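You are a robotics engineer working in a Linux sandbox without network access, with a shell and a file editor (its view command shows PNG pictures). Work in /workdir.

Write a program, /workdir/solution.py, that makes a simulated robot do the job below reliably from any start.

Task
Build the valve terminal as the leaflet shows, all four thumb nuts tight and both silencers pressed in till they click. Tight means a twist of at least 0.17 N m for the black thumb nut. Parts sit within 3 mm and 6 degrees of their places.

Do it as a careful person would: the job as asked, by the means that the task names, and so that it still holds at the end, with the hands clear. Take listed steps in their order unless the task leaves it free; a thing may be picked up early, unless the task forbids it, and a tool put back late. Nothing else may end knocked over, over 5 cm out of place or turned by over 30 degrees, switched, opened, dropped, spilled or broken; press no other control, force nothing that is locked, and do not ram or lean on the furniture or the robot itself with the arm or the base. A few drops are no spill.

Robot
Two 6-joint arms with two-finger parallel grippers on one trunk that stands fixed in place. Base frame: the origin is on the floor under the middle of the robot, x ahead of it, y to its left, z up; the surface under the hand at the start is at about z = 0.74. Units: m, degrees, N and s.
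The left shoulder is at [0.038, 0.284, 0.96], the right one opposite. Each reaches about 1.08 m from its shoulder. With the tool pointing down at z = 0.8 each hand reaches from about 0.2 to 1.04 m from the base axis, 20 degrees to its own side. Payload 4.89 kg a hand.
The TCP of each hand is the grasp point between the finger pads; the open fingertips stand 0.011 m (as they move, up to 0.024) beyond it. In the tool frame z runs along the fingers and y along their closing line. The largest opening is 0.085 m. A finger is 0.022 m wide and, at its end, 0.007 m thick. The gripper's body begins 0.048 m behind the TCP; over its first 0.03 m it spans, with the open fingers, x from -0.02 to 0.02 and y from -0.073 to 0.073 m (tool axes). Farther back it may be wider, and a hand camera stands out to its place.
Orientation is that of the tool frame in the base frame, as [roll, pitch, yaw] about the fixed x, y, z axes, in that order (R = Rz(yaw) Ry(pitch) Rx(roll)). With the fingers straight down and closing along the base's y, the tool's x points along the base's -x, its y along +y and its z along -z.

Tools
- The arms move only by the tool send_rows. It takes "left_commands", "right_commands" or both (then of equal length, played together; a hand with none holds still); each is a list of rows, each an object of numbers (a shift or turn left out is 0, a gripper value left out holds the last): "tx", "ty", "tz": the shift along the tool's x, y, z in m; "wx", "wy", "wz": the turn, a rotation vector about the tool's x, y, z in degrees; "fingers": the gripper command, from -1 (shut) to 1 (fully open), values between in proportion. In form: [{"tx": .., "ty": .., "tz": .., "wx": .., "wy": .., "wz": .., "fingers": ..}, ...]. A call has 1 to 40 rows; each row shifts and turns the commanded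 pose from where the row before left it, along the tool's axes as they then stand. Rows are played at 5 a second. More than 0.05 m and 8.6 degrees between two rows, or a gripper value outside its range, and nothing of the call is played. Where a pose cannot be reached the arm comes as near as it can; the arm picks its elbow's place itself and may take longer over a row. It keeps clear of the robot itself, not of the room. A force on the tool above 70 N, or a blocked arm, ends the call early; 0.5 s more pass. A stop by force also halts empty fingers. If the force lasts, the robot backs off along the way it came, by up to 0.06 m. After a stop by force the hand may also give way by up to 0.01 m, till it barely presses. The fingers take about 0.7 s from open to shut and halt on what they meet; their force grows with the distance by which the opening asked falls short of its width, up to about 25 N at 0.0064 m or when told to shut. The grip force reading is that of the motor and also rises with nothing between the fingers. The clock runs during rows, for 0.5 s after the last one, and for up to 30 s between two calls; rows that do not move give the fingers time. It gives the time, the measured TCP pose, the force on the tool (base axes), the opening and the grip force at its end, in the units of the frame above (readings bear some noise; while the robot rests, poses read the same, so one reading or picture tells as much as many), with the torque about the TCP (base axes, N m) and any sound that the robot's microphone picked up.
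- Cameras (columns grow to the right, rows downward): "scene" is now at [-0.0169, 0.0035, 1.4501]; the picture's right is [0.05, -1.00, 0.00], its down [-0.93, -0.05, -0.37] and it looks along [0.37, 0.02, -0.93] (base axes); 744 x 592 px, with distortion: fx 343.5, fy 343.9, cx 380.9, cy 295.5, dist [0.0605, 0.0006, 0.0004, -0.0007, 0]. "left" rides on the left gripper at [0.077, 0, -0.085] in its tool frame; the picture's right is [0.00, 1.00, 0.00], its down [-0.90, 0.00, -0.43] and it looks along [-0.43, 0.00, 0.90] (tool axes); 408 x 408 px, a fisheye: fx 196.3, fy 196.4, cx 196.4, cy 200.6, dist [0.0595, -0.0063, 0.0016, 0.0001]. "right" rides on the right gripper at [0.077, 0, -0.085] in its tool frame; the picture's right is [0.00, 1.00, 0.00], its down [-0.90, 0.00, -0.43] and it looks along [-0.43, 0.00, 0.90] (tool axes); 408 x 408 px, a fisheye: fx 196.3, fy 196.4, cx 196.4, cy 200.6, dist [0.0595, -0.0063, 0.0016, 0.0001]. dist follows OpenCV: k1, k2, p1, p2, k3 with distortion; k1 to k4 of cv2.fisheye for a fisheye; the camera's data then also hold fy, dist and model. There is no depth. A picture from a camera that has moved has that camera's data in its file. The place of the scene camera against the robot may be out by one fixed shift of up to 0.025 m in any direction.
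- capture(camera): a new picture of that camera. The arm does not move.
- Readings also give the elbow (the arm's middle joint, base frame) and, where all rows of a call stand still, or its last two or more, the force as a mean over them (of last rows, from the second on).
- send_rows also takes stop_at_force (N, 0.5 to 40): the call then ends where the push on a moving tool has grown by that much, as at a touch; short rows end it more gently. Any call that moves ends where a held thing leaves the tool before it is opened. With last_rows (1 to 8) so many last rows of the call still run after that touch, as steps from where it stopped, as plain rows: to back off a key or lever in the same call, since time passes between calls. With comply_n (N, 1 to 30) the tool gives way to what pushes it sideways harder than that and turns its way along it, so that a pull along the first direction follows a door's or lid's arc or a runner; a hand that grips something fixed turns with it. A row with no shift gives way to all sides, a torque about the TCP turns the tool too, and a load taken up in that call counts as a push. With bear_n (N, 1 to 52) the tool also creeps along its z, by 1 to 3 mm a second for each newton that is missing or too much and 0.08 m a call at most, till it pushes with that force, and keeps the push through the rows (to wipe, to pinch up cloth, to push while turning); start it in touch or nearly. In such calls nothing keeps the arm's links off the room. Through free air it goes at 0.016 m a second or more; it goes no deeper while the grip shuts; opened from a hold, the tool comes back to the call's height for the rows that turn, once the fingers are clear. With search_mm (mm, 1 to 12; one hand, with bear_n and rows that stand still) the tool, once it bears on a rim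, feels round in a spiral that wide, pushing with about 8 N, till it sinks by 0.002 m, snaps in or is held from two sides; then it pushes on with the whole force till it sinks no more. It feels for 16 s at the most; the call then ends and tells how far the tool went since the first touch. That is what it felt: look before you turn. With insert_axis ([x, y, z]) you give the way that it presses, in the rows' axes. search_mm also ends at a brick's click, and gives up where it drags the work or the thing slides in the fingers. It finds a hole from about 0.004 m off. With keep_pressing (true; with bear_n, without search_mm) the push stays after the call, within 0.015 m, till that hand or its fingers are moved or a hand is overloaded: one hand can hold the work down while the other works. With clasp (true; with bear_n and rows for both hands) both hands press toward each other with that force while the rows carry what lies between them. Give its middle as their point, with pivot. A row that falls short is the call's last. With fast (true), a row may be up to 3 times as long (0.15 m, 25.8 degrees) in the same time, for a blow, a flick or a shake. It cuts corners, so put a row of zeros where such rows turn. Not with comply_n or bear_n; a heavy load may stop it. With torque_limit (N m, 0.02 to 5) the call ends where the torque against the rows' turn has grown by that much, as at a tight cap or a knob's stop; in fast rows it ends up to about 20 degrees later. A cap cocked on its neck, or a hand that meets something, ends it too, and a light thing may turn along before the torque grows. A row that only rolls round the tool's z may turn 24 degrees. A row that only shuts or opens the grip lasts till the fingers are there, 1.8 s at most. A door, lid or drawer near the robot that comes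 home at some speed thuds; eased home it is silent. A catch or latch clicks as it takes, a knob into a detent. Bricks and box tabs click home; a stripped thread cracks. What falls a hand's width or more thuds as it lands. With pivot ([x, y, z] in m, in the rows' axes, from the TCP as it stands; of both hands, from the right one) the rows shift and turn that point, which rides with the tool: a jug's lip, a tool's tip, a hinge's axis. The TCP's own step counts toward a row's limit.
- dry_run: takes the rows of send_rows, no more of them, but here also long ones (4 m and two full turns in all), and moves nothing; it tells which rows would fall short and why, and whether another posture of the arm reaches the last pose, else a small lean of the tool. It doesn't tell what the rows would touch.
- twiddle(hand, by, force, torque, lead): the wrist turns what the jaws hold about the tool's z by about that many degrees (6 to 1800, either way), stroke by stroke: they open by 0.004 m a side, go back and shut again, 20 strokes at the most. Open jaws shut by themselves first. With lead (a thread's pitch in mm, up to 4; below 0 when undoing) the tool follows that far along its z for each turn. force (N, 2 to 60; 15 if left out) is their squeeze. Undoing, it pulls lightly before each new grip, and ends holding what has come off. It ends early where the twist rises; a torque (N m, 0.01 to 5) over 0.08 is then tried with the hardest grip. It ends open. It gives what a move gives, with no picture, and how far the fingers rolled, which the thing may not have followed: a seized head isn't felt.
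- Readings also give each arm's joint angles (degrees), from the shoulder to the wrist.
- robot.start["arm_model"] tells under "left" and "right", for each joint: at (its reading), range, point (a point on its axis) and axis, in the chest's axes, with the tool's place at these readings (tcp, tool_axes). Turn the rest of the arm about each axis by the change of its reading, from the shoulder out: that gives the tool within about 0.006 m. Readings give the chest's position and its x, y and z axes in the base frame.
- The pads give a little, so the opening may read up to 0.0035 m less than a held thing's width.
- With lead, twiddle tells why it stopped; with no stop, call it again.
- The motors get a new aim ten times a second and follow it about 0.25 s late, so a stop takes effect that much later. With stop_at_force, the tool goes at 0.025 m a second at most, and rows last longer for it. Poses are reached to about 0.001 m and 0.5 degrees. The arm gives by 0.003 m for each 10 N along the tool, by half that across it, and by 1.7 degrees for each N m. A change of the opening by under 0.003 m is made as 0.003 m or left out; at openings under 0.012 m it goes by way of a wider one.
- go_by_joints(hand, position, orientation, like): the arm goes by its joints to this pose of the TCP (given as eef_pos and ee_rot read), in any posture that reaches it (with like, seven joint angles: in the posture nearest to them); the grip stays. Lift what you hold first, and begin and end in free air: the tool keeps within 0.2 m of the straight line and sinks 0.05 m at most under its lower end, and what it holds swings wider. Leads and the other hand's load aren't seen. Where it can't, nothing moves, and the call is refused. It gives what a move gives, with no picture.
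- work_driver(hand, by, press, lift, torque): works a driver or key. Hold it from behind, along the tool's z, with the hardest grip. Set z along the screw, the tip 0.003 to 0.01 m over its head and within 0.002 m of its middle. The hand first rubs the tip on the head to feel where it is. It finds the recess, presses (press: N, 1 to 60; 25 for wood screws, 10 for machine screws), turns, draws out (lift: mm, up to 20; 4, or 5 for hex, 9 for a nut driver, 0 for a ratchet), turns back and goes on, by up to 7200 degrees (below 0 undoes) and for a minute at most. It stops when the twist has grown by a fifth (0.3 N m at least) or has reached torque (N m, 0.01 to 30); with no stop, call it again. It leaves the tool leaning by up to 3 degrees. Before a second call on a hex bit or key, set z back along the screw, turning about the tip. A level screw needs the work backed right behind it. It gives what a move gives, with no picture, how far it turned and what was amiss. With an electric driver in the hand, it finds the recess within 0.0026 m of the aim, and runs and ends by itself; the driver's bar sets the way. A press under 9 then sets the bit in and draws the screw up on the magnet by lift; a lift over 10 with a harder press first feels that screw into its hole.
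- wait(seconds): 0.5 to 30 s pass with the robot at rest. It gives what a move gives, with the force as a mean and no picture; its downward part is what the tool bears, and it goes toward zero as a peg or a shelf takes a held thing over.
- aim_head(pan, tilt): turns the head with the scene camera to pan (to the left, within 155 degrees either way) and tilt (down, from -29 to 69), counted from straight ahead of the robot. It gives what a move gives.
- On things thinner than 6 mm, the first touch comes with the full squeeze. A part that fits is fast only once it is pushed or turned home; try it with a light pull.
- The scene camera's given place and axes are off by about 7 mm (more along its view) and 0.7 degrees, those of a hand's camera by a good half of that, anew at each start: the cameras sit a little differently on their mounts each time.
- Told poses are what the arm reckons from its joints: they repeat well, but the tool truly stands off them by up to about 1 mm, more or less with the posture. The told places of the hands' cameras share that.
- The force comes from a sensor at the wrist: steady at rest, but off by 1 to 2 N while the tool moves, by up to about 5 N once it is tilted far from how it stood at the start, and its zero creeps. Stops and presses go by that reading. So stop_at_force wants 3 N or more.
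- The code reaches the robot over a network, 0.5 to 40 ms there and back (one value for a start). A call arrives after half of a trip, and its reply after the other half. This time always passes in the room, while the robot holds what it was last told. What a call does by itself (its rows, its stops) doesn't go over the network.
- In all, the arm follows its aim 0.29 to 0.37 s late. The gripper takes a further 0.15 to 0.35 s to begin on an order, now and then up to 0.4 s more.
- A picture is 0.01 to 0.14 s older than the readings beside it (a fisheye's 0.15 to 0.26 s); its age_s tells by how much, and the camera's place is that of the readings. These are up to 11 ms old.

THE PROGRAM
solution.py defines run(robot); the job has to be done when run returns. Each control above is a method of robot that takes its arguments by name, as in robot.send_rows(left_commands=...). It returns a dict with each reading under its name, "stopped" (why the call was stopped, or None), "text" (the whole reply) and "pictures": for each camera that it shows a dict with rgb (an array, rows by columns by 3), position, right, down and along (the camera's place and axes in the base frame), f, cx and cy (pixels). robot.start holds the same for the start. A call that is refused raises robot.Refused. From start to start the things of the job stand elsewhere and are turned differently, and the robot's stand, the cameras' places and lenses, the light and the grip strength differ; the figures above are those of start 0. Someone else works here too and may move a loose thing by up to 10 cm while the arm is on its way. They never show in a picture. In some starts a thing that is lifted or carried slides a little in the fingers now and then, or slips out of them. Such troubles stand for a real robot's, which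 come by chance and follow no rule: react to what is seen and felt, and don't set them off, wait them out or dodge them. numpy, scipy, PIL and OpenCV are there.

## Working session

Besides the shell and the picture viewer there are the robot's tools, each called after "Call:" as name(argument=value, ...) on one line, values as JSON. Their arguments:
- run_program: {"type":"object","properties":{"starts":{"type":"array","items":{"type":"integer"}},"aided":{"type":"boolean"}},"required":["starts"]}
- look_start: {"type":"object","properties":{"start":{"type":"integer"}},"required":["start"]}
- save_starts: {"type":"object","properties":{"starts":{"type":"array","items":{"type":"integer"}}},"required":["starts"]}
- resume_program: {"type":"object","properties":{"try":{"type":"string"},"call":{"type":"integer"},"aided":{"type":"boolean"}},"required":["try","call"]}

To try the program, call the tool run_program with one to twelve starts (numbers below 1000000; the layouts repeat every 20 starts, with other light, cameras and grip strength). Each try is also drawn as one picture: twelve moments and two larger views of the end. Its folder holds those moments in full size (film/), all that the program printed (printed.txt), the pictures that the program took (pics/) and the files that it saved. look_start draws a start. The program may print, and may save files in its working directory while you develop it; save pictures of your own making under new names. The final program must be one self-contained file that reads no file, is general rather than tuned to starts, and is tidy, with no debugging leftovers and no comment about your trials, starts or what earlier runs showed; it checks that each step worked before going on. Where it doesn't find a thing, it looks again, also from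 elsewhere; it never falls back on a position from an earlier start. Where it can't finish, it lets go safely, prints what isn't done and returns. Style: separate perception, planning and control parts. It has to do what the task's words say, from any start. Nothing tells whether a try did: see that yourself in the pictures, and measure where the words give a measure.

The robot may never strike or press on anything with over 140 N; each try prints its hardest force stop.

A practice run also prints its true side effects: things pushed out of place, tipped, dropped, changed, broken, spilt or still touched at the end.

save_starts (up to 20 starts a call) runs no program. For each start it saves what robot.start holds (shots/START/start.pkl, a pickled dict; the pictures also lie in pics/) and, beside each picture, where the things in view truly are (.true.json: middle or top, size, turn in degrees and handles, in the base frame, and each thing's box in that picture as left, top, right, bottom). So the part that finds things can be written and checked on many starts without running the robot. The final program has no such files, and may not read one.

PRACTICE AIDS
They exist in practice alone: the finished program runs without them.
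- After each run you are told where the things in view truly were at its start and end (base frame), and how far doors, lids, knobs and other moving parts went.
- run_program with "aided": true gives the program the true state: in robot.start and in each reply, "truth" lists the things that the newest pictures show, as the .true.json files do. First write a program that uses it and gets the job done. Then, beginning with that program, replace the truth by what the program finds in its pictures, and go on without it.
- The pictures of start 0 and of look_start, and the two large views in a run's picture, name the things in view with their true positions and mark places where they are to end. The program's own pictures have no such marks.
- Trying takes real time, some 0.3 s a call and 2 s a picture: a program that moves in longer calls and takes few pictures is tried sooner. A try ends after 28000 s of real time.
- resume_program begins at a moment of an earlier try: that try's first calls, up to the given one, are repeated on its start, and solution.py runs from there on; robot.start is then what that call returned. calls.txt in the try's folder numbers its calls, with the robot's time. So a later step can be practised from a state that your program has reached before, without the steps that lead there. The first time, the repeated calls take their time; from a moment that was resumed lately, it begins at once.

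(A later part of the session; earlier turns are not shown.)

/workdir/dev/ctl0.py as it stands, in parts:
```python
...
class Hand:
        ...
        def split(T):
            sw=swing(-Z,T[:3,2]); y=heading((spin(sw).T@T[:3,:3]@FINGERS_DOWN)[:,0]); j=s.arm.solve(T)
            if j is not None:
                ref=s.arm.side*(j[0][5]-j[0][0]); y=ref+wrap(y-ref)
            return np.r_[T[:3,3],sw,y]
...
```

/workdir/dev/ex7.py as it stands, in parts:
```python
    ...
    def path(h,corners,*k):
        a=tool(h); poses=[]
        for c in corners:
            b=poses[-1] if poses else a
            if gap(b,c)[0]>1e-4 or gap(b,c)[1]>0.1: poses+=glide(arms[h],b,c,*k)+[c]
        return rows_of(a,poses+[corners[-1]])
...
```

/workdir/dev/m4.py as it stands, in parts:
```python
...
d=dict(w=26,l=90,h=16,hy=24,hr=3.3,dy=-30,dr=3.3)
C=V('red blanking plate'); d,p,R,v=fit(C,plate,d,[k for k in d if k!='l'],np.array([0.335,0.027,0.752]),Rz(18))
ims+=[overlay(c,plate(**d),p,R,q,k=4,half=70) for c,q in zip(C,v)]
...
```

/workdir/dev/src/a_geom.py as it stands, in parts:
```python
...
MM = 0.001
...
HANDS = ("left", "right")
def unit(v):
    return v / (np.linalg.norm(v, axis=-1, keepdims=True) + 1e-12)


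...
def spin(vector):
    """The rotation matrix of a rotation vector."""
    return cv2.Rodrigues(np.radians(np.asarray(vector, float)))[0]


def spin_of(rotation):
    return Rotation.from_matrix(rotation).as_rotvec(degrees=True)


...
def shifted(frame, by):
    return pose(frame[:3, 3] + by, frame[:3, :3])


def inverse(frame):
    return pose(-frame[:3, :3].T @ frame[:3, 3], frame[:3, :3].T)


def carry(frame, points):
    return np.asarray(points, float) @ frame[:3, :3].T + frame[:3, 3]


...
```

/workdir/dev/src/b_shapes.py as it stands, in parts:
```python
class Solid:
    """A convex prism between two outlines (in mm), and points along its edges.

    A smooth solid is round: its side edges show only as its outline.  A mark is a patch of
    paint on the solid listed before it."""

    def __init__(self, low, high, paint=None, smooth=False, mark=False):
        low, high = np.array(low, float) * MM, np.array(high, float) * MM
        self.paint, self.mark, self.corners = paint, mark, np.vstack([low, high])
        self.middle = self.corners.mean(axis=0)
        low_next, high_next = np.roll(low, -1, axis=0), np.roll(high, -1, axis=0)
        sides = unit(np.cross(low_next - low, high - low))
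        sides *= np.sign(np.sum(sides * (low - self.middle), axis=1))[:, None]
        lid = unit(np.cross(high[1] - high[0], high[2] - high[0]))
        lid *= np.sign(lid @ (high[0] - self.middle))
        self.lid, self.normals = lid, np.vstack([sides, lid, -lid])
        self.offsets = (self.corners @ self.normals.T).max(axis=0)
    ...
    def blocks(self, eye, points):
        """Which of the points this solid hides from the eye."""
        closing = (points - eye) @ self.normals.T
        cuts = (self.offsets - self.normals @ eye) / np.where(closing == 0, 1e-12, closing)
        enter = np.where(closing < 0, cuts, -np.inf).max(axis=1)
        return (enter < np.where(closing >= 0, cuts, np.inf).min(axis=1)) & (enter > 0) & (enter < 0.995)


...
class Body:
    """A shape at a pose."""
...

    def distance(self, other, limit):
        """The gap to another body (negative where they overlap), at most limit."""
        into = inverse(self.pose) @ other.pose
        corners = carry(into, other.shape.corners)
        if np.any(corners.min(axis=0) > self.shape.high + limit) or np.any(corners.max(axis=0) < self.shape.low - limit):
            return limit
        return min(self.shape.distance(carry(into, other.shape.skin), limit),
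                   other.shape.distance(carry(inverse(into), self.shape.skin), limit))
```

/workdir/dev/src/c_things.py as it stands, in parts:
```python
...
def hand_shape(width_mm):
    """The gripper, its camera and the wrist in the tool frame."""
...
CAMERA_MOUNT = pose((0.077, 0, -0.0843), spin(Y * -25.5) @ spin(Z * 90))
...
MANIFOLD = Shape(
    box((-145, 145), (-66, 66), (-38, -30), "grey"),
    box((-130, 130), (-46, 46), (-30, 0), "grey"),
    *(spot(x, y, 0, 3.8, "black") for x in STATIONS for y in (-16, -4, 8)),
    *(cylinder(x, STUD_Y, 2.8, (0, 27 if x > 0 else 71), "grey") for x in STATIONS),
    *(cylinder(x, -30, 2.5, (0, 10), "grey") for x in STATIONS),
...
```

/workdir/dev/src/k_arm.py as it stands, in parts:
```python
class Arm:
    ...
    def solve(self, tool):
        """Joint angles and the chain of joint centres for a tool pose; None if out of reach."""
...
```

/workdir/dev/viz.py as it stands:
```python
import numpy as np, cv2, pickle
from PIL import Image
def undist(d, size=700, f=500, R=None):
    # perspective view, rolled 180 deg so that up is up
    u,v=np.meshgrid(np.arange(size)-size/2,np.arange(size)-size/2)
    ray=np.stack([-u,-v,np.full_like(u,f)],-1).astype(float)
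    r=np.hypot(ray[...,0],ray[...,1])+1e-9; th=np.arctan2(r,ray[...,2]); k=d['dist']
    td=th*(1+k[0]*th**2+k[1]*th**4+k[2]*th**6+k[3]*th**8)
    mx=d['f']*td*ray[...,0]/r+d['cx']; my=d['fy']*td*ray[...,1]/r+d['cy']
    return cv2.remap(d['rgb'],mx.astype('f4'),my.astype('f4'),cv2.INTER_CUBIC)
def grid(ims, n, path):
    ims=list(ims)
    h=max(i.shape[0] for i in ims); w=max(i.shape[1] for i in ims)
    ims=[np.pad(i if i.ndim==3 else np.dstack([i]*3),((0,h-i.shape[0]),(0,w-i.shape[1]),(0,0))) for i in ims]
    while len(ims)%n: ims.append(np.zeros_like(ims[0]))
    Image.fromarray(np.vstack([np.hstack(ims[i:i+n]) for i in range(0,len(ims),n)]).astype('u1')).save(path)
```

View /workdir/tmp/a.png

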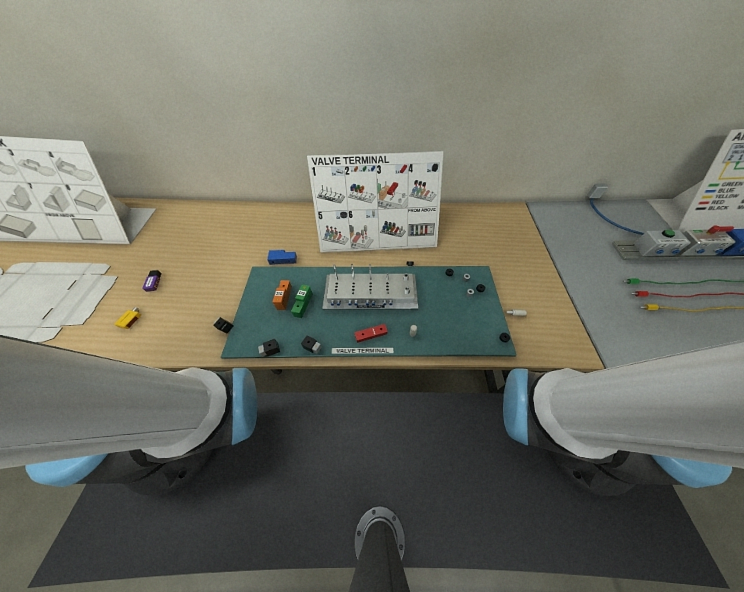

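View /workdir/tmp/b.png

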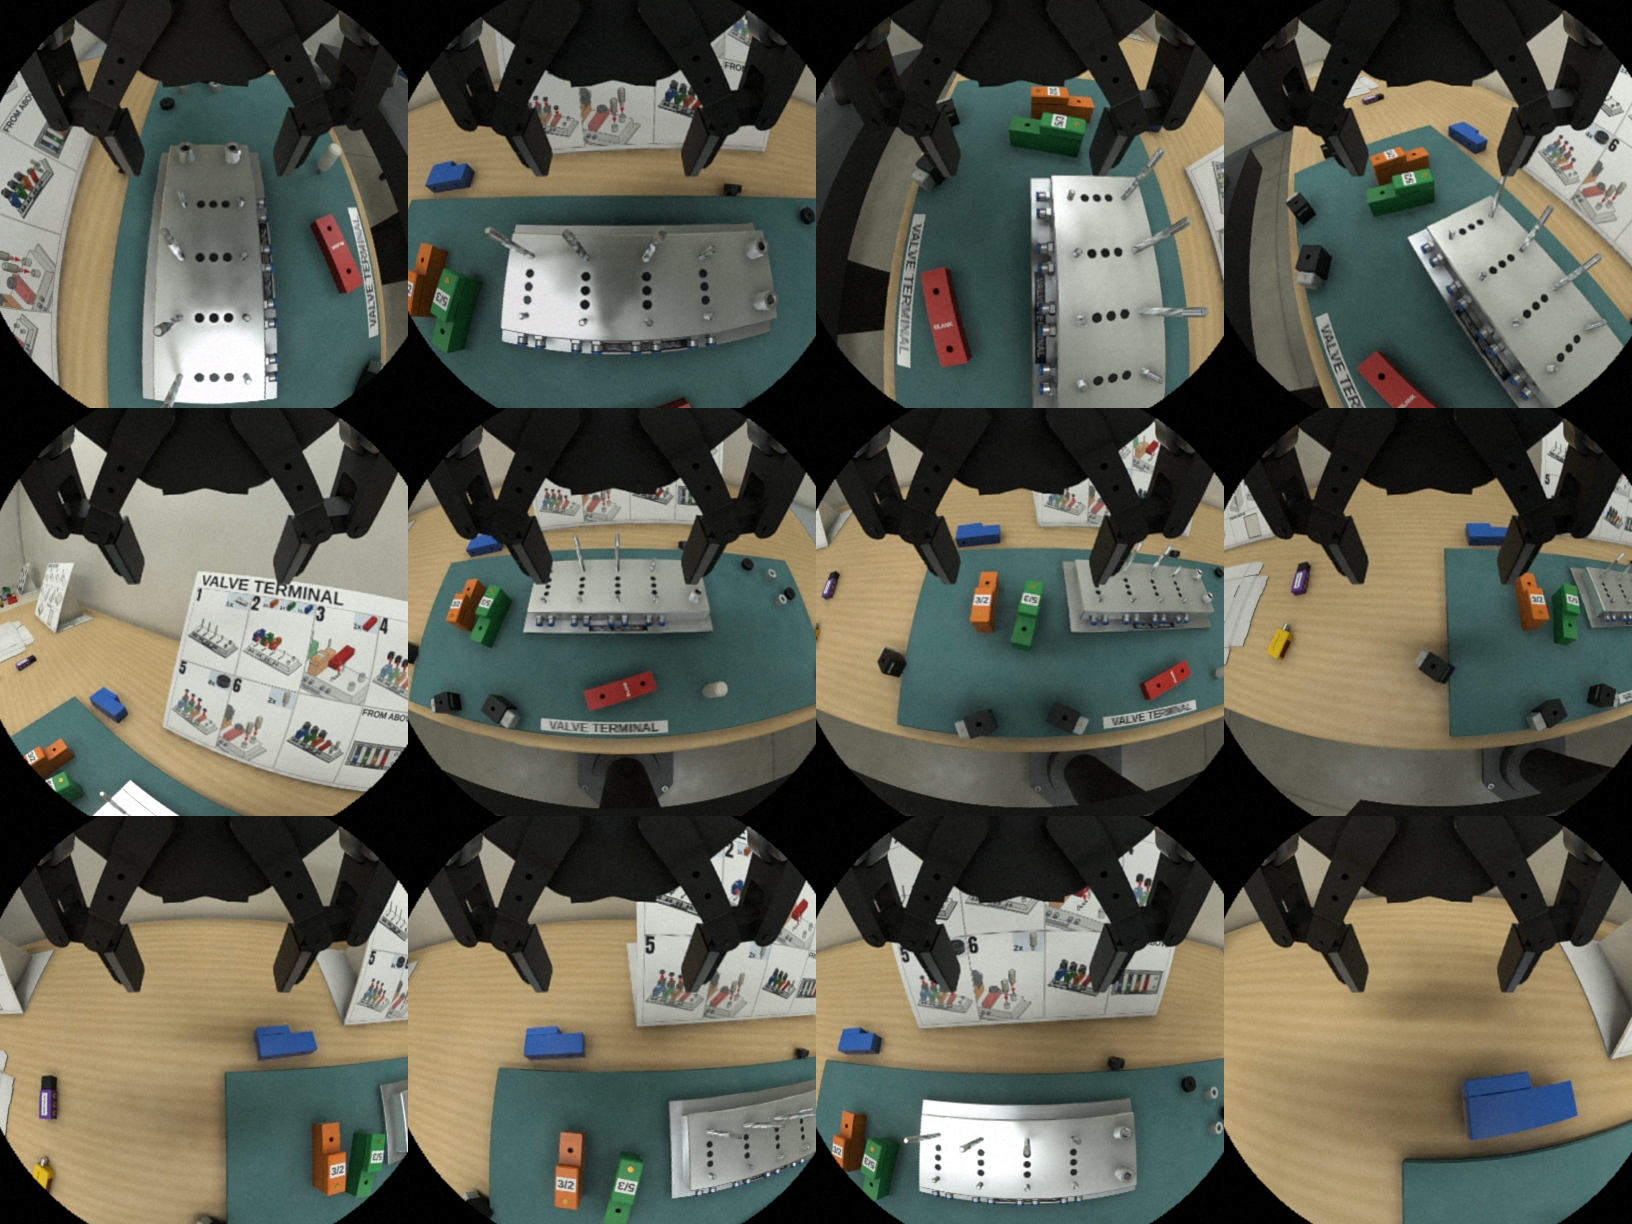

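```bash
cd /workdir; cut -c1-200 runs/013_start12/printed.txt | head -20; cd dev; python - <<'EOF'
import pickle,numpy as np
from viz import *
np.set_printoptions(precision=3,suppress=True,linewidth=200)
D=pickle.load(open('../runs/013_start12/data.pkl','rb'))
for s in D['shots'][-16:]:
    r=s['read']; print(s['tag'],s['cam'],r['left_eef_pos'],r['left_joint angles'],r['right_eef_pos'],r['right_joint angles'])
ims=[]
for n in (12,14,15,18,19,10):
    D=pickle.load(open(f'../runs/013_start{n}/data.pkl','rb'))
    s=[s for s in D['shots'] if s['tag']=='leaf'][0]
    ims.append(cv2.resize(s['rgb'][::-1,::-1],None,fx=1.3,fy=1.3,interpolation=cv2.INTER_CUBIC)[150:])
grid(ims,3,'../tmp/b.png')
EOF
```

```text
off left [0.0023 0.3162]
off left [0.0036 0.3317]
vet left [ 0.26 -0.39  0.82] left hand would fall short: row 2, 3, 4, 5, 6, 7, 8, 9, 10, 11, 12 (row 2: the arm would meet the other arm; short by 0.01 m and 22.0 degrees; another posture of the arm 
off left [ 0.8908 60.    ]
vet right [0.36 0.08 0.86] right hand would fall short: row 4, 5, 6, 7, 8, 9, 10, 11 (row 4: the arm would meet the other arm; short by 0.06 m and 7.0 degrees; another posture of the arm reaches th
vet right [ 0.43 -0.06  0.88] right hand would fall short: row 3, 4, 5, 6, 7, 8, 9, 10 (row 3: the arm would meet the other arm; short by 0.015 m and 15.0 degrees; no clear posture reaches the last po
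vet right [ 0.36 -0.06  0.86] right hand would fall short: row 3, 4, 5, 6, 7, 8, 9, 10 (row 3: the arm would meet the other arm; short by 0.029 m and 17.0 degrees; no clear posture reaches the last po
vet right [ 0.5  -0.06  0.86] right hand would fall short: row 2, 3, 4, 5, 6 (row 2: the arm would meet the other arm; short by 0.018 m and 23.0 degrees; no clear posture reaches the last pose from he
vet right [ 0.46 -0.05  0.88] right hand would fall short: row 3, 4, 5, 6, 7, 8, 9 (row 3: the arm would meet the other arm; short by 0.013 m and 12.0 degrees; no clear posture reaches the last pose f
vet right [ 0.43 -0.08  0.86] right hand would fall short: row 3, 4, 5, 6, 7, 8, 9, 10 (row 3: the arm would meet the other arm; short by 0.019 m and 16.0 degrees; no clear posture reaches the last po
vet right [ 0.43 -0.06  0.92] right hand would fall short: row 5, 6, 7, 8 (row 5: the arm would meet the other arm; short by 0.015 m and 4.0 degrees; no clear posture reaches the last pose from here; 
vet right [ 0.47 -0.06  0.86] right hand would fall short: row 1, 2, 3, 4, 5 (row 1: the arm would meet the other arm; short by 0.015 m and 11.0 degrees; no clear posture reaches the last pose from he
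vet right [ 0.36 -0.07  0.84] right hand would fall short: row 3, 4, 5, 6, 7, 8, 9, 10 (row 3: the arm would meet the other arm; short by 0.027 m and 15.0 degrees; no clear posture reaches the last po
vet right [ 0.45 -0.03  0.89] right hand would fall short: row 3, 4, 5, 6, 7, 8, 9 (row 3: the arm would meet the other arm; short by 0.013 m and 13.0 degrees; no clear posture reaches the last pose f
vet right [ 0.36 -0.04  0.87] right hand would fall short: row 3, 4, 5, 6, 7, 8, 9, 10 (row 3: the arm would meet the other arm; short by 0.019 m and 12.0 degrees; no clear posture reaches the last po
no view right man
vet right [0.43 0.01 0.92] right hand would fall short: row 3, 4, 5, 6 (row 3: the arm would meet the other arm; short by 0.054 m and 4.0 degrees; no clear posture reaches the last pose from here)
vet right [0.38 0.09 0.9 ] right hand would fall short: row 6, 7, 8, 9 (row 6: the arm would meet the other arm; short by 0.02 m and 2.0 degrees; another posture of the arm reaches the last pose)
vet right [ 0.38 -0.07  0.9 ] right hand would fall short: row 3, 4, 5, 6, 7 (row 3: the arm would meet the other arm; short by 0.04 m and 17.0 degrees; no clear posture reaches the last pose from her
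vet right [0.35 0.08 0.89] right hand would fall short: row 3, 4, 5, 6, 7, 8, 9, 10 (row 3: the arm would meet the other arm; short by 0.028 m and 14.0 degrees; no clear posture reaches the last po
look 5 left [0.599, 0.3027, 0.8252] [-1.6, 22.8, 0.0, 113.8, 137.0, 90.3, 28.3] [0.3793, -0.3602, 1.4195] [-13.7, -10.2, 0.0, 53.9, 43.7, 90.0, -13.8]
look 5 left [0.6715, 0.2313, 0.8234] [5.1, 32.3, 0.0, 97.9, 130.1, 90.1, 65.2] [0.3793, -0.3604, 1.4195] [-13.8, -10.2, 0.0, 53.9, 43.7, 90.0, -13.8]
look 9 left [0.3555, -0.3628, 0.8325] [60.0, 56.0, 0.0, 52.3, 108.6, 89.8, 120.1] [0.3794, -0.3603, 1.4195] [-13.7, -10.2, 0.0, 53.9, 43.7, 90.0, -13.7]
look 9 left [0.2329, -0.2903, 0.8292] [65.7, 42.0, 0.0, 79.5, 121.5, 90.0, 125.8] [0.3793, -0.3603, 1.4195] [-13.7, -10.2, 0.0, 53.9, 43.7, 90.0, -13.8]
man right [0.2329, -0.2904, 0.8292] [65.7, 42.0, 0.0, 79.5, 121.5, 90.0, 125.8] [0.4294, 0.0779, 0.9183] [40.9, 22.7, 0.0, 96.6, 119.1, 89.9, -49.0]
man right [0.2327, -0.2905, 0.8291] [65.8, 42.0, 0.0, 79.5, 121.5, 90.0, 125.8] [0.4983, 0.0112, 0.8762] [31.9, 25.0, 0.0, 100.5, 125.7, 90.0, 31.7]
sweep right [0.2328, -0.2905, 0.8291] [65.8, 42.0, 0.0, 79.5, 121.5, 90.0, 125.8] [0.5532, -0.4026, 0.9384] [-13.6, 5.3, 0.0, 115.9, 121.5, 90.3, -43.3]
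sweep right [0.2328, -0.2905, 0.8291] [65.8, 42.0, 0.0, 79.5, 121.5, 90.0, 125.8] [0.5635, -0.2251, 0.9384] [6.7, 11.4, 0.0, 108.7, 119.9, 89.9, 6.4]
look 6 right [0.2328, -0.2905, 0.8291] [65.8, 42.0, 0.0, 79.5, 121.5, 90.0, 125.8] [0.4665, -0.3101, 0.8296] [-3.5, 7.9, 0.0, 134.1, 141.8, 89.8, -3.4]
look 6 right [0.2328, -0.2905, 0.8291] [65.8, 42.0, 0.0, 79.5, 121.5, 90.0, 125.8] [0.4949, -0.2637, 0.8294] [3.1, 12.8, 0.0, 127.9, 140.7, 90.3, 63.2]
look 11 right [0.2329, -0.2904, 0.8291] [65.8, 42.0, 0.0, 79.5, 121.5, 90.0, 125.8] [0.557, -0.1364, 0.8191] [16.1, 25.6, 0.0, 110.3, 135.9, 89.9, 76.1]
look 11 right [0.2329, -0.2904, 0.8291] [65.7, 42.0, 0.0, 79.5, 121.5, 90.0, 125.8] [0.5734, -0.0591, 0.8573] [28.3, 40.4, 0.0, 75.6, 91.8, 104.4, 151.4]
hover 11 right [0.2328, -0.2905, 0.8291] [65.8, 42.0, 0.0, 79.5, 121.5, 90.0, 125.8] [0.5841, -0.0411, 0.8122] [23.9, 34.0, 0.0, 97.2, 131.2, 89.9, 15.0]
look 12 right [0.2328, -0.2904, 0.8291] [65.8, 42.0, 0.0, 79.5, 121.5, 90.0, 125.8] [0.5943, -0.3934, 0.8488] [-11.7, 18.6, 0.0, 115.4, 133.9, 89.8, -11.9]
look 12 right [0.2329, -0.2903, 0.8291] [65.7, 42.0, 0.0, 79.5, 121.5, 90.0, 125.8] [0.5939, -0.2519, 0.8487] [3.6, 21.3, 0.0, 111.2, 132.5, 90.0, 4.0]
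hover 12 right [0.2328, -0.2905, 0.8291] [65.8, 42.0, 0.0, 79.5, 121.5, 90.0, 125.8] [0.5239, -0.3235, 0.8566] [-4.5, 10.8, 0.0, 124.5, 135.2, 90.3, -48.6]
```

View /workdir/tmp/b.png

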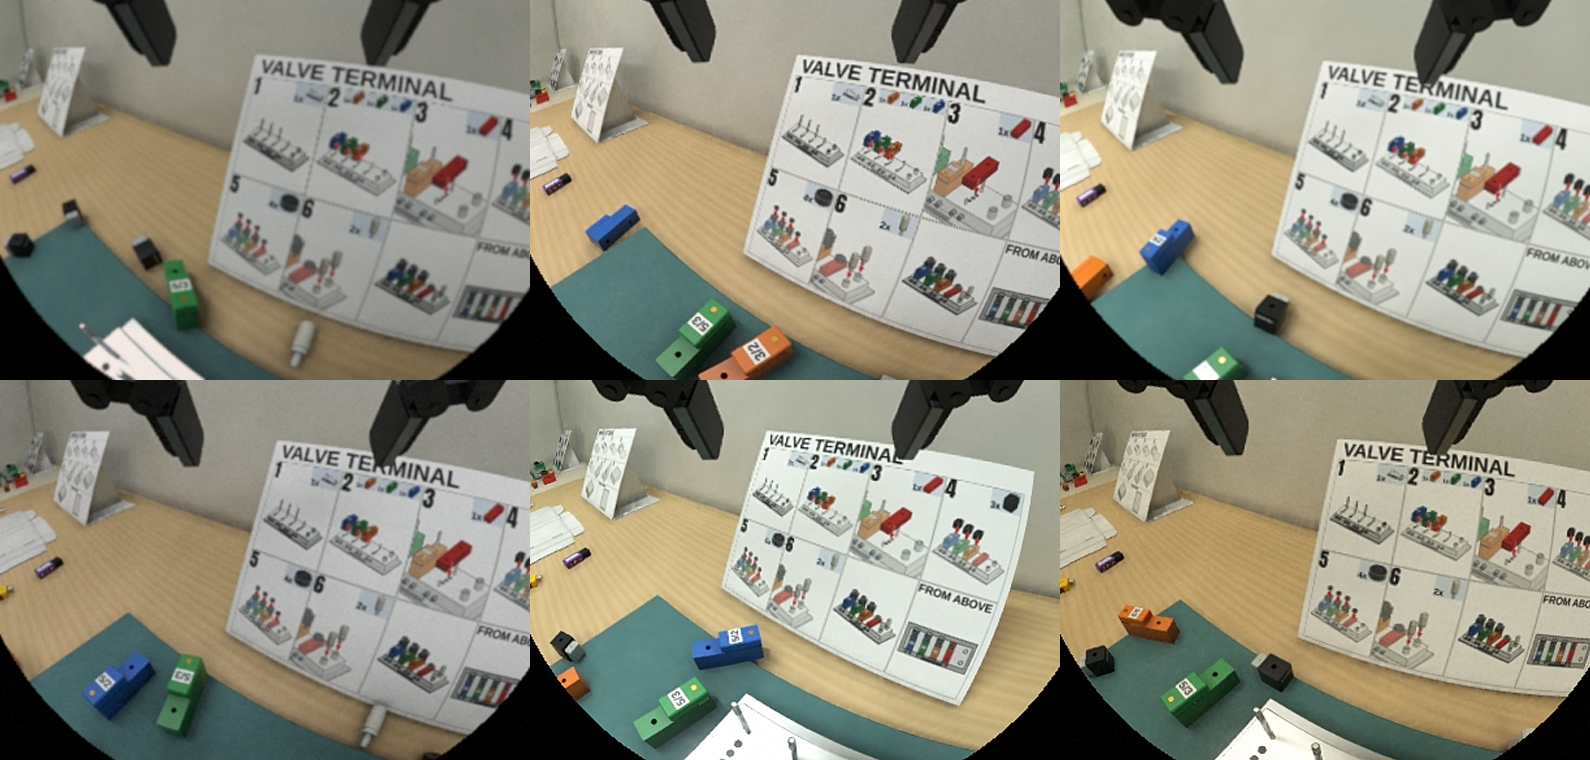

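```bash
cd /workdir/dev; python - <<'EOF'
import pickle,numpy as np,glob
from viz import *
np.set_printoptions(precision=3,suppress=True,linewidth=200)
for n in (0,10,12):
    D=pickle.load(open(f'../runs/013_start{n}/data.pkl','rb'))
    nm={0:'red blanking plate',10:'blue valve',12:'orange valve'}[n]; last=None
    for i,s in enumerate(D['shots']):
        t=[t for t in s['truth'] if t['name']==nm]
        if t and t[0]['centre']!=last:
            last=t[0]['centre']; print(n,i,s['tag'],s['read']['t'],last, s['read'].get(s['cam']+'_eef_pos'), 'prev',D['shots'][i-1]['tag'],D['shots'][i-1]['read'].get(D['shots'][i-1]['cam']+'_eef_pos'),[p['name'] for p in D['parts']].index(nm))
s=D['shots'][1]; print({k:v for k,v in s.items() if k not in('rgb','truth','read')}); s=D['shots'][0]; print({k:v for k,v in s.items() if k not in('rgb','truth','read')})
acc=np.mean([s['rgb'].mean(2) for s in D['shots'][1:]],0); yy,xx=np.mgrid[:408,:408]; r=np.hypot(xx-196.4,yy-200.6); r2=np.hypot(xx-203.5,yy-203.5)
print([(k,round(acc[(abs(r-k)<1)&(yy<200)].mean()),round(acc[(abs(r-k)<1)&(yy<200)].min())) for k in range(200,250,3)])
EOF
```

```text
0 0 scene 8.0 [0.391, -0.342, 0.76] None prev hover 11 [0.5516, -0.2217, 0.8443] 6
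0 42 look 6 155.7 [0.463, -0.305, 0.76] [0.4158, -0.2456, 0.8298] prev look 6 [0.4901, -0.3676, 0.8296] 6
10 0 scene 8.2 [0.601, 0.074, 0.774] None prev hover 12 [0.8552, -0.1828, 0.8441] 0
10 13 look 0 52.9 [0.579, 0.02, 0.774] [0.6704, 0.1456, 0.8447] prev look 0 [0.6705, 0.0028, 0.8441] 0
12 0 scene 9.2 [0.327, 0.253, 0.774] None prev hover 12 [0.5239, -0.3235, 0.8566] 4
12 25 look 4 90.2 [0.351, 0.179, 0.774] [0.3654, 0.3571, 0.8252] prev look 4 [0.4235, 0.2774, 0.844] 4
{'position': array([0.43 , 0.019, 0.959]), 'right': array([ 1.   ,  0.002, -0.004]), 'down': array([ 0.003, -0.905,  0.425]), 'along': array([-0.002, -0.425, -0.905]), 'f': 196.3, 'cx': 196.4, 'cy': 200.6, 'fy': 196.4, 'dist': array([ 0.059, -0.006,  0.002,  0.   ]), 'model': 'fisheye', 'age_s': 0.21, 'tag': 'man', 'cam': 'left'}
{'position': array([0.005, 0.   , 1.468]), 'right': array([ 0.001, -1.   ,  0.   ]), 'down': array([-0.82 , -0.001, -0.573]), 'along': array([ 0.573,  0.001, -0.82 ]), 'f': 271.6, 'cx': 380.9, 'cy': 295.5, 'fy': 272.0, 'dist': array([ 0.06 ,  0.001,  0.   , -0.001,  0.   ]), 'model': 'radial', 'age_s': 0.03, 'tag': 'scene', 'cam': 'scene'}
[(200, 92, 81), (203, 92, 78), (206, 92, 79), (209, 93, 80), (212, 92, 80), (215, 91, 80), (218, 91, 80), (221, 90, 80), (224, 89, 79), (227, 88, 80), (230, 87, 77), (233, 86, 74), (236, 27, 3), (239, 0, 0), (242, 0, 0), (245, 0, 0), (248, 0, 0)]
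```

```bash
cd /workdir/dev; cat > src/d_picture.py <<'EOF'

# =====================================================================================
# Perception
# =====================================================================================

class Camera:
    """A lens, its place on its carrier, and the colour that the mat has in its pictures."""

    FISHEYE_FIELD = 231

    def __init__(self, data, mount):
        self.mount, self.teal = mount, None
        height, width = data["rgb"].shape[:2]
        lens = np.array([[data["f"], 0, data["cx"]], [0, data["fy"], data["cy"]], [0, 0, 1]])
        fisheye = data["model"] == "fisheye"
        self.size = (640, 640) if fisheye else (width, height)
        self.focal = data["f"] * (1.1 if fisheye else 1)
        self.centre = np.array(self.size) / 2
        straight = np.array([[self.focal, 0, self.centre[0]], [0, self.focal, self.centre[1]], [0, 0, 1]])
        self.maps = (cv2.fisheye if fisheye else cv2).initUndistortRectifyMap(
            lens, np.array(data["dist"], float), np.eye(3), straight, self.size, cv2.CV_32FC1)
        u, v = self.maps
        self.field = (u > 2) & (u < width - 3) & (v > 2) & (v < height - 3)
        if fisheye:
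            self.field &= np.hypot(u - data["cx"], v - data["cy"]) < self.FISHEYE_FIELD


class Picture:
    """An undistorted picture. The carrier is the pose of what the camera rides on."""

    def __init__(self, rgb, camera, carrier, hand=None):
        self.camera, self.carrier = camera, carrier
        self.rgb = cv2.remap(rgb.astype(np.float32), *camera.maps, cv2.INTER_CUBIC)
        self.clear = camera.field.copy()
        if hand:
            self.clear &= ~self.mask(carrier, hand.hull[:-1], grow=3)

    @property
    def pose(self):
        return self.carrier @ self.camera.mount

    @property
    def eye(self):
        return self.pose[:3, 3]

    def pixels(self, local):
        return local[..., :2] / np.maximum(local[..., 2:], 0.002) * self.camera.focal + self.camera.centre

    def project(self, points):
        return self.pixels(carry(inverse(self.pose), points))

    @staticmethod
    def read(image, pixels):
        """The values of an image at a list of pixels; zero outside."""
        column, row = np.round(pixels).astype(int).T
        inside = (column >= 0) & (column < image.shape[1]) & (row >= 0) & (row < image.shape[0])
        values = np.zeros((len(pixels),) + image.shape[2:], image.dtype)
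        values[inside] = image[row[inside], column[inside]]
        return values

    def mask(self, frame, solids, grow=0):
        """The pixels that these solids cover, grown by so many pixels."""
        canvas, into = np.zeros(self.clear.shape, np.uint8), inverse(self.pose) @ frame
        for solid in solids:
            corners = carry(into, solid.corners) - Z * 0.005
            ahead, behind = corners[corners[:, 2] > 0][:, None], corners[corners[:, 2] <= 0]
            cuts = ahead + (behind - ahead) * ahead[..., 2:] / (ahead - behind)[..., 2:]
            if len(ahead):
                fill(canvas, self.pixels(np.vstack([ahead[:, 0], *cuts]) + Z * 0.005).clip(-9000, 9000), 1)
        if grow:
            spread = cv2.dilate if grow > 0 else cv2.erode
            canvas = spread(canvas, np.ones((3, 3), np.uint8), iterations=abs(grow))
        return canvas > 0


def fill(canvas, pixels, value):
    cv2.fillConvexPoly(canvas, cv2.convexHull((pixels * 4 + 0.5).astype(np.int32)), value, shift=2)


def visible_edges(body, picture, others):
    """Points on the edges of a body that the picture shows, and the edges' directions."""
    eye = carry(inverse(body.pose), picture.eye)
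    points, tangents = [], []
    for solid in body.shape.solids:
        one, other = np.sum(solid.faces * (solid.points - eye), axis=2) < 0
        seen = np.where(solid.smooth, one ^ other, one | other) & solid.sharp
        points.append(carry(body.pose, solid.points[seen]))
        tangents.append(solid.tangents[seen] @ body.pose[:3, :3].T)
    points, tangents = np.vstack(points), np.vstack(tangents)
    seen = picture.read(picture.clear, picture.project(points))
    for blocker in [body, *others]:
        into = inverse(blocker.pose)
        eye, local = carry(into, picture.eye), carry(into, points)
        for solid in blocker.shape.hull:
            seen &= ~solid.blocks(eye, local)
    return points[seen], tangents[seen]


def find_edges(picture, pixels, normals, reach):
    """How far along each normal the nearest strong step in colour lies, and a weight for it."""
    steps = np.arange(-reach - 1.5, reach + 1.51, 0.5)
    line = pixels[:, None] + steps[None, :, None] * normals[:, None]
    beside = (normals[:, None, ::-1] * (1, -1))
    profile = sum(cv2.remap(picture.rgb, (line + k * beside).astype(np.float32), None, cv2.INTER_CUBIC)
                  for k in (-1, 0, 1)) / 3
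    rise, steps = np.linalg.norm(profile[:, 4:] - profile[:, :-4], axis=2), steps[2:-2]
    peak = (rise * np.exp(-0.5 * (steps / reach) ** 2))[:, 1:-1].argmax(axis=1) + 1
    before, top, after = (rise[np.arange(len(peak)), peak + k] for k in (-1, 0, 1))
    nudge = 0.5 * (before - after) / np.minimum(before - 2 * top + after, -1e-6)
    return steps[peak] + 0.5 * nudge.clip(-1, 1), np.clip((top - 7) / 22, 0, 1) * (abs(nudge) < 1)


def fit_edges(body, pictures, others, slack, axes=np.eye(3), reach=4, calibrate=False):
    """Move a body till its edges lie on those in the pictures.

    slack tells how far it may be expected to shift along and turn about the axes.  With calibrate,
    the mount of the pictures' camera is corrected too.  Gives the share of the edges that agree."""
    stiffness = 1 / np.r_[slack, [0.003] * 3, [0.4] * 3] ** 2
    total, share = np.zeros(12), 0.0
    for reach in [reach] * 3 + [max(2, reach / 2)] * 2 + [1.5] * 2:
        rows, middle = [], body.middle
        for picture in pictures:
            points, tangents = visible_edges(body, picture, others)
            if not len(points):
                continue
            pixels = picture.project(points)
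            normals = unit(picture.project(points + tangents * 1e-4) - pixels)[:, ::-1] * (1, -1)
            pull = np.stack([np.sum((picture.project(points + axis * 1e-5) - pixels) * normals, axis=1) / 1e-5
                             for axis in np.eye(3)], axis=1)
            lens = -picture.pose[:3, :3] * calibrate
            rows.append(np.c_[pull @ axes, np.radians(np.cross(points - middle, pull)) @ axes,
                              pull @ lens, np.radians(np.cross(points - picture.eye, pull)) @ lens,
                              np.transpose(find_edges(picture, pixels, normals, reach))])
        if not rows:
            return 0.0
        slopes, misses, strengths = np.split(np.vstack(rows), [12, 13], axis=1)
        step = np.zeros((12, 1))
        for _ in range(5):
            weighted = slopes * strengths / (1 + ((misses - slopes @ step) / (0.25 * reach)) ** 2)
            step = np.linalg.solve(weighted.T @ slopes + np.diag(stiffness),
                                   weighted.T @ misses - (stiffness * total)[:, None])
        shift, turn, mount_shift, mount_turn = step.reshape(4, 3)
        body.pose = body.moved(axes @ shift, axes @ turn).pose
        if calibrate:
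            pictures[0].camera.mount = pictures[0].camera.mount @ pose(mount_shift, spin(mount_turn))
        total += step.ravel()
        share = np.mean((strengths > 0.1) & (abs(misses) < 0.8))
    return share

EOF
python - <<'EOF'
s=open('src/b_shapes.py').read()
s=s.replace('''    paint on the solid listed before it."""

    def __init__(self, low, high, paint=None, smooth=False, mark=False):
        low, high = np.array(low, float) * MM, np.array(high, float) * MM
        self.paint, self.mark, self.corners = paint, mark, np.vstack([low, high])''','''    paint on the solid listed before it.  Only the edges of sharp solids are looked for."""

    def __init__(self, low, high, paint=None, smooth=False, mark=False, sharp=True):
        low, high = np.array(low, float) * MM, np.array(high, float) * MM
        self.paint, self.mark, self.sharp, self.corners = paint, mark, sharp, np.vstack([low, high])''')
s=s.replace('''    def distance(self, other, limit):
        """The gap to''','''    def moved(self, shift, turn=(0, 0, 0)):
        """The body shifted, and turned about its middle."""
        middle = self.middle
        return Body(self.shape, pose(middle + shift, spin(turn)) @ shifted(self.pose, -middle))

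    def distance(self, other, limit):
        """The gap to''')
open('src/b_shapes.py','w').write(s)
EOF
cat > lab.py <<'EOF'
import os,glob,pickle,time,sys
for m in sorted(glob.glob('/workdir/dev/src/*.py')):
    exec(compile(open(m).read(),m,'exec'))
from viz import grid
np.set_printoptions(precision=3,suppress=True,linewidth=200)
STARTS=(0,3,4,6,9,10,11,12,14,15,18,19)
def tool_of(r,h): return pose(r[h+'_eef_pos'],Rotation.from_euler('xyz',r[h+'_ee_rot'],degrees=True).as_matrix())
def ortho(R):
    u,_,v=np.linalg.svd(R); return u@v
class Data:
    def __init__(s,n):
        s.n=n; s.D=pickle.load(open(glob.glob(f'/workdir/runs/01[23]_start{n}/data.pkl')[0],'rb')); s.S=s.D['shots']; s.cams={}
        for x in s.S: 
            if x['cam'] not in s.cams: s.cams[x['cam']]=Camera(x,np.eye(4) if x['cam']=='scene' else CAMERA_MOUNT)
        T=s.D['truth']; get=lambda n:([t for t in T if t['name']==n]+[None])[0]
        fr=lambda t,z: t and pose((*t['centre'][:2],z),spin(Z*t['yaw']))
        s.M=fr(get('valve manifold'),0.79); s.B=fr(get('valve terminal board'),0.752); s.L=fr(get('valve terminal leaflet'),0.74); s.parts=s.D['parts']
        f=f'/workdir/tmp/cal{n}.pkl'
        if os.path.exists(f):
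            c=pickle.load(open(f,'rb')); s.Mfit=c['M']
            for h in HANDS: s.cams[h].mount=c[h]
            for h,t in c.get('teal',{}).items(): s.cams[h].teal=t
    def pic(s,x):
        h=x['cam']
        if h=='scene': return Picture(x['rgb'],s.cams[h],pose(x['position'],ortho(np.stack([x['right'],x['down'],x['along']],1))))
        return Picture(x['rgb'],s.cams[h],tool_of(x['read'],h),hand_shape(round(x['read'][h+'_width']*1000)))
    def pics(s,tag,h=None): return [s.pic(x) for x in s.S if x['tag']==tag and h in(None,x['cam'])]
def show(p,bodies,centre=None,half=160,k=2,others=(),gam=0.7,mask=True):
    c=np.round(p.project(bodies[0].middle if centre is None else centre)).astype(int)-half
    im=p.rgb.clip(0,255).copy()
    if mask: im[~p.clear]=im[~p.clear]*0.7+np.array([50,0,50])
    im=cv2.warpAffine(im,np.array([[k,0,-c[0]*k],[0,k,-c[1]*k]],float),(int(2*half*k),)*2,flags=cv2.INTER_CUBIC).clip(0,255)
    im=(255*(im/255)**gam).astype('u1')
    for b in bodies:
        for q in np.round((p.project(visible_edges(b,p,others)[0])-c)*k).astype(int): cv2.circle(im,tuple(map(int,q)),0,(255,255,0),-1)
    return im[::-1,::-1]
EOF
cat > u1.py <<'EOF'
exec(open('lab.py').read())
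for n in STARTS:
    if os.path.exists(f'../tmp/cal{n}.pkl'): os.remove(f'../tmp/cal{n}.pkl')
    d=Data(n); out={}
    for h in HANDS:
        P=d.pics('man',h); b=Body(MANIFOLD,d.M.copy()); t=time.time()
        fit_edges(b,P,[],[.01,.01,.002,.3,.3,3],reach=7,calibrate=True)
        sh=fit_edges(b,P,[],[.01,.01,.002,.3,.3,3],reach=3,calibrate=True)
        m=inverse(CAMERA_MOUNT)@d.cams[h].mount; e=inverse(d.M)@b.pose
        print(n,h,len(P),round(sh,2),'mount',m[:3,3]*1e3,spin_of(m[:3,:3]),'M',e[:3,3]*1e3,spin_of(e[:3,:3]),round(time.time()-t,1))
        out[h]=d.cams[h].mount; out['M']=b.pose
        if n==3 and h=='left': grid([show(p,[b],half=200,k=2) for p in P],2,'../tmp/a.png')
    pickle.dump(out,open(f'../tmp/cal{n}.pkl','wb'))
EOF
python u1.py
```

```text
0 left 4 0.57 mount [-0.992  0.267 -1.063] [-0.256  0.155 -0.458] M [0.259 0.039 3.329] [ 0.041 -0.148  0.191] 0.4
0 right 4 0.63 mount [ 4.642  2.94  -6.526] [ 0.108  0.435 -0.348] M [ 0.925  0.161 -2.093] [ 0.109 -0.361  0.161] 0.4
3 left 4 0.61 mount [1.296 4.569 4.174] [ 0.174 -0.291  0.3  ] M [ 0.098  0.536 -0.617] [ 0.168 -0.144 -0.302] 0.4
3 right 4 0.63 mount [-3.339 -1.095  3.716] [-0.066  0.276  0.171] M [ 0.063  0.09  -0.46 ] [ 0.08  -0.187 -0.214] 0.4
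4 left 4 0.62 mount [1.373 0.184 5.495] [ 0.528 -0.107  0.333] M [-0.292 -0.269 -1.834] [-0.171 -0.175 -0.404] 0.5
4 right 4 0.63 mount [-1.884  3.52   3.903] [-0.066  0.024 -0.246] M [ 0.317  0.081 -0.466] [-0.112 -0.207 -0.484] 0.4
6 left 4 0.67 mount [-2.644  1.438 -1.065] [-0.04   0.281  0.05 ] M [-0.032  0.448 -1.185] [ 0.04  -0.299 -0.72 ] 0.7
6 right 4 0.65 mount [ 2.672  1.049 -4.696] [0.215 0.459 0.325] M [-0.412  0.406  0.968] [-0.136 -0.113 -0.606] 0.7
9 left 4 0.63 mount [0.223 2.02  4.036] [0.335 0.319 0.506] M [-0.057 -0.196 -1.77 ] [-0.005 -0.787 -0.39 ] 0.7
9 right 4 0.67 mount [-3.625  2.315 -1.118] [-0.136 -0.166 -0.499] M [ 0.144 -0.316 -1.547] [-0.02  -0.876 -0.08 ] 0.7
10 left 4 0.67 mount [0.798 0.312 3.38 ] [-0.297  0.056  0.237] M [ 0.456  0.114 -0.571] [-0.04  -0.239  0.197] 0.7
10 right 4 0.32 mount [-0.962 -0.871  3.804] [-0.365  0.418  0.389] M [-1.535  0.435  0.026] [ 0.258 -1.664 -1.859] 0.7
11 left 4 0.29 mount [ 0.287 -2.477  4.742] [-0.885  0.626 -0.893] M [ 0.87   0.913 -2.743] [0.293 0.386 1.534] 0.7
11 right 4 0.63 mount [-3.349  0.875 -0.195] [ 0.504 -0.022  0.147] M [ 0.085 -0.221  2.555] [ 0.001 -0.242 -0.073] 0.7
12 left 4 0.56 mount [-2.508 -2.5   12.581] [-0.039 -0.152 -0.113] M [ 0.276  0.726 -1.599] [ 0.3   -0.301 -0.11 ] 0.6
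12 right 2 0.59 mount [ 4.951 -2.908 -7.373] [-0.192  0.226  0.084] M [ 0.458  0.477 -2.362] [-0.075 -0.145  0.024] 0.3
14 left 4 0.65 mount [-0.023 -5.317  7.11 ] [-0.153 -0.296 -0.075] M [ 0.401 -0.653 -1.926] [-0.007 -0.169 -0.714] 0.7
14 right 4 0.69 mount [-1.646  5.277 -9.384] [-0.241 -0.202  0.512] M [-0.481  0.319 -0.389] [ 0.04  -0.251 -0.946] 0.5
15 left 4 0.65 mount [-2.407  4.525  1.609] [ 0.334 -0.423  0.022] M [ 0.112  0.009 -2.035] [ 0.017 -0.216 -0.318] 0.4
15 right 4 0.65 mount [ 2.881  0.343 -0.125] [ 0.347 -0.075 -0.062] M [-0.256 -0.1   -1.588] [ 0.089 -0.232  0.115] 0.4
18 left 4 0.63 mount [ 6.421  5.465 -4.117] [0.219 0.183 0.425] M [-0.086 -0.661  0.151] [-0.124 -0.275 -0.401] 0.4
18 right 4 0.55 mount [ 2.037  1.99  -7.269] [-0.103 -0.075 -0.418] M [-0.17  -0.163 -3.094] [-0.08  -0.263 -0.416] 0.4
19 left 4 0.67 mount [ 1.345  2.226 -1.446] [ 0.481  0.523 -0.531] M [ 0.252  0.699 -1.055] [ 0.265 -0.204  0.563] 0.4
19 right 4 0.65 mount [ 2.86  -2.713  2.182] [-0.075  0.118  0.107] M [0.266 0.048 0.476] [ 0.142 -0.145 -0.285] 0.4
```

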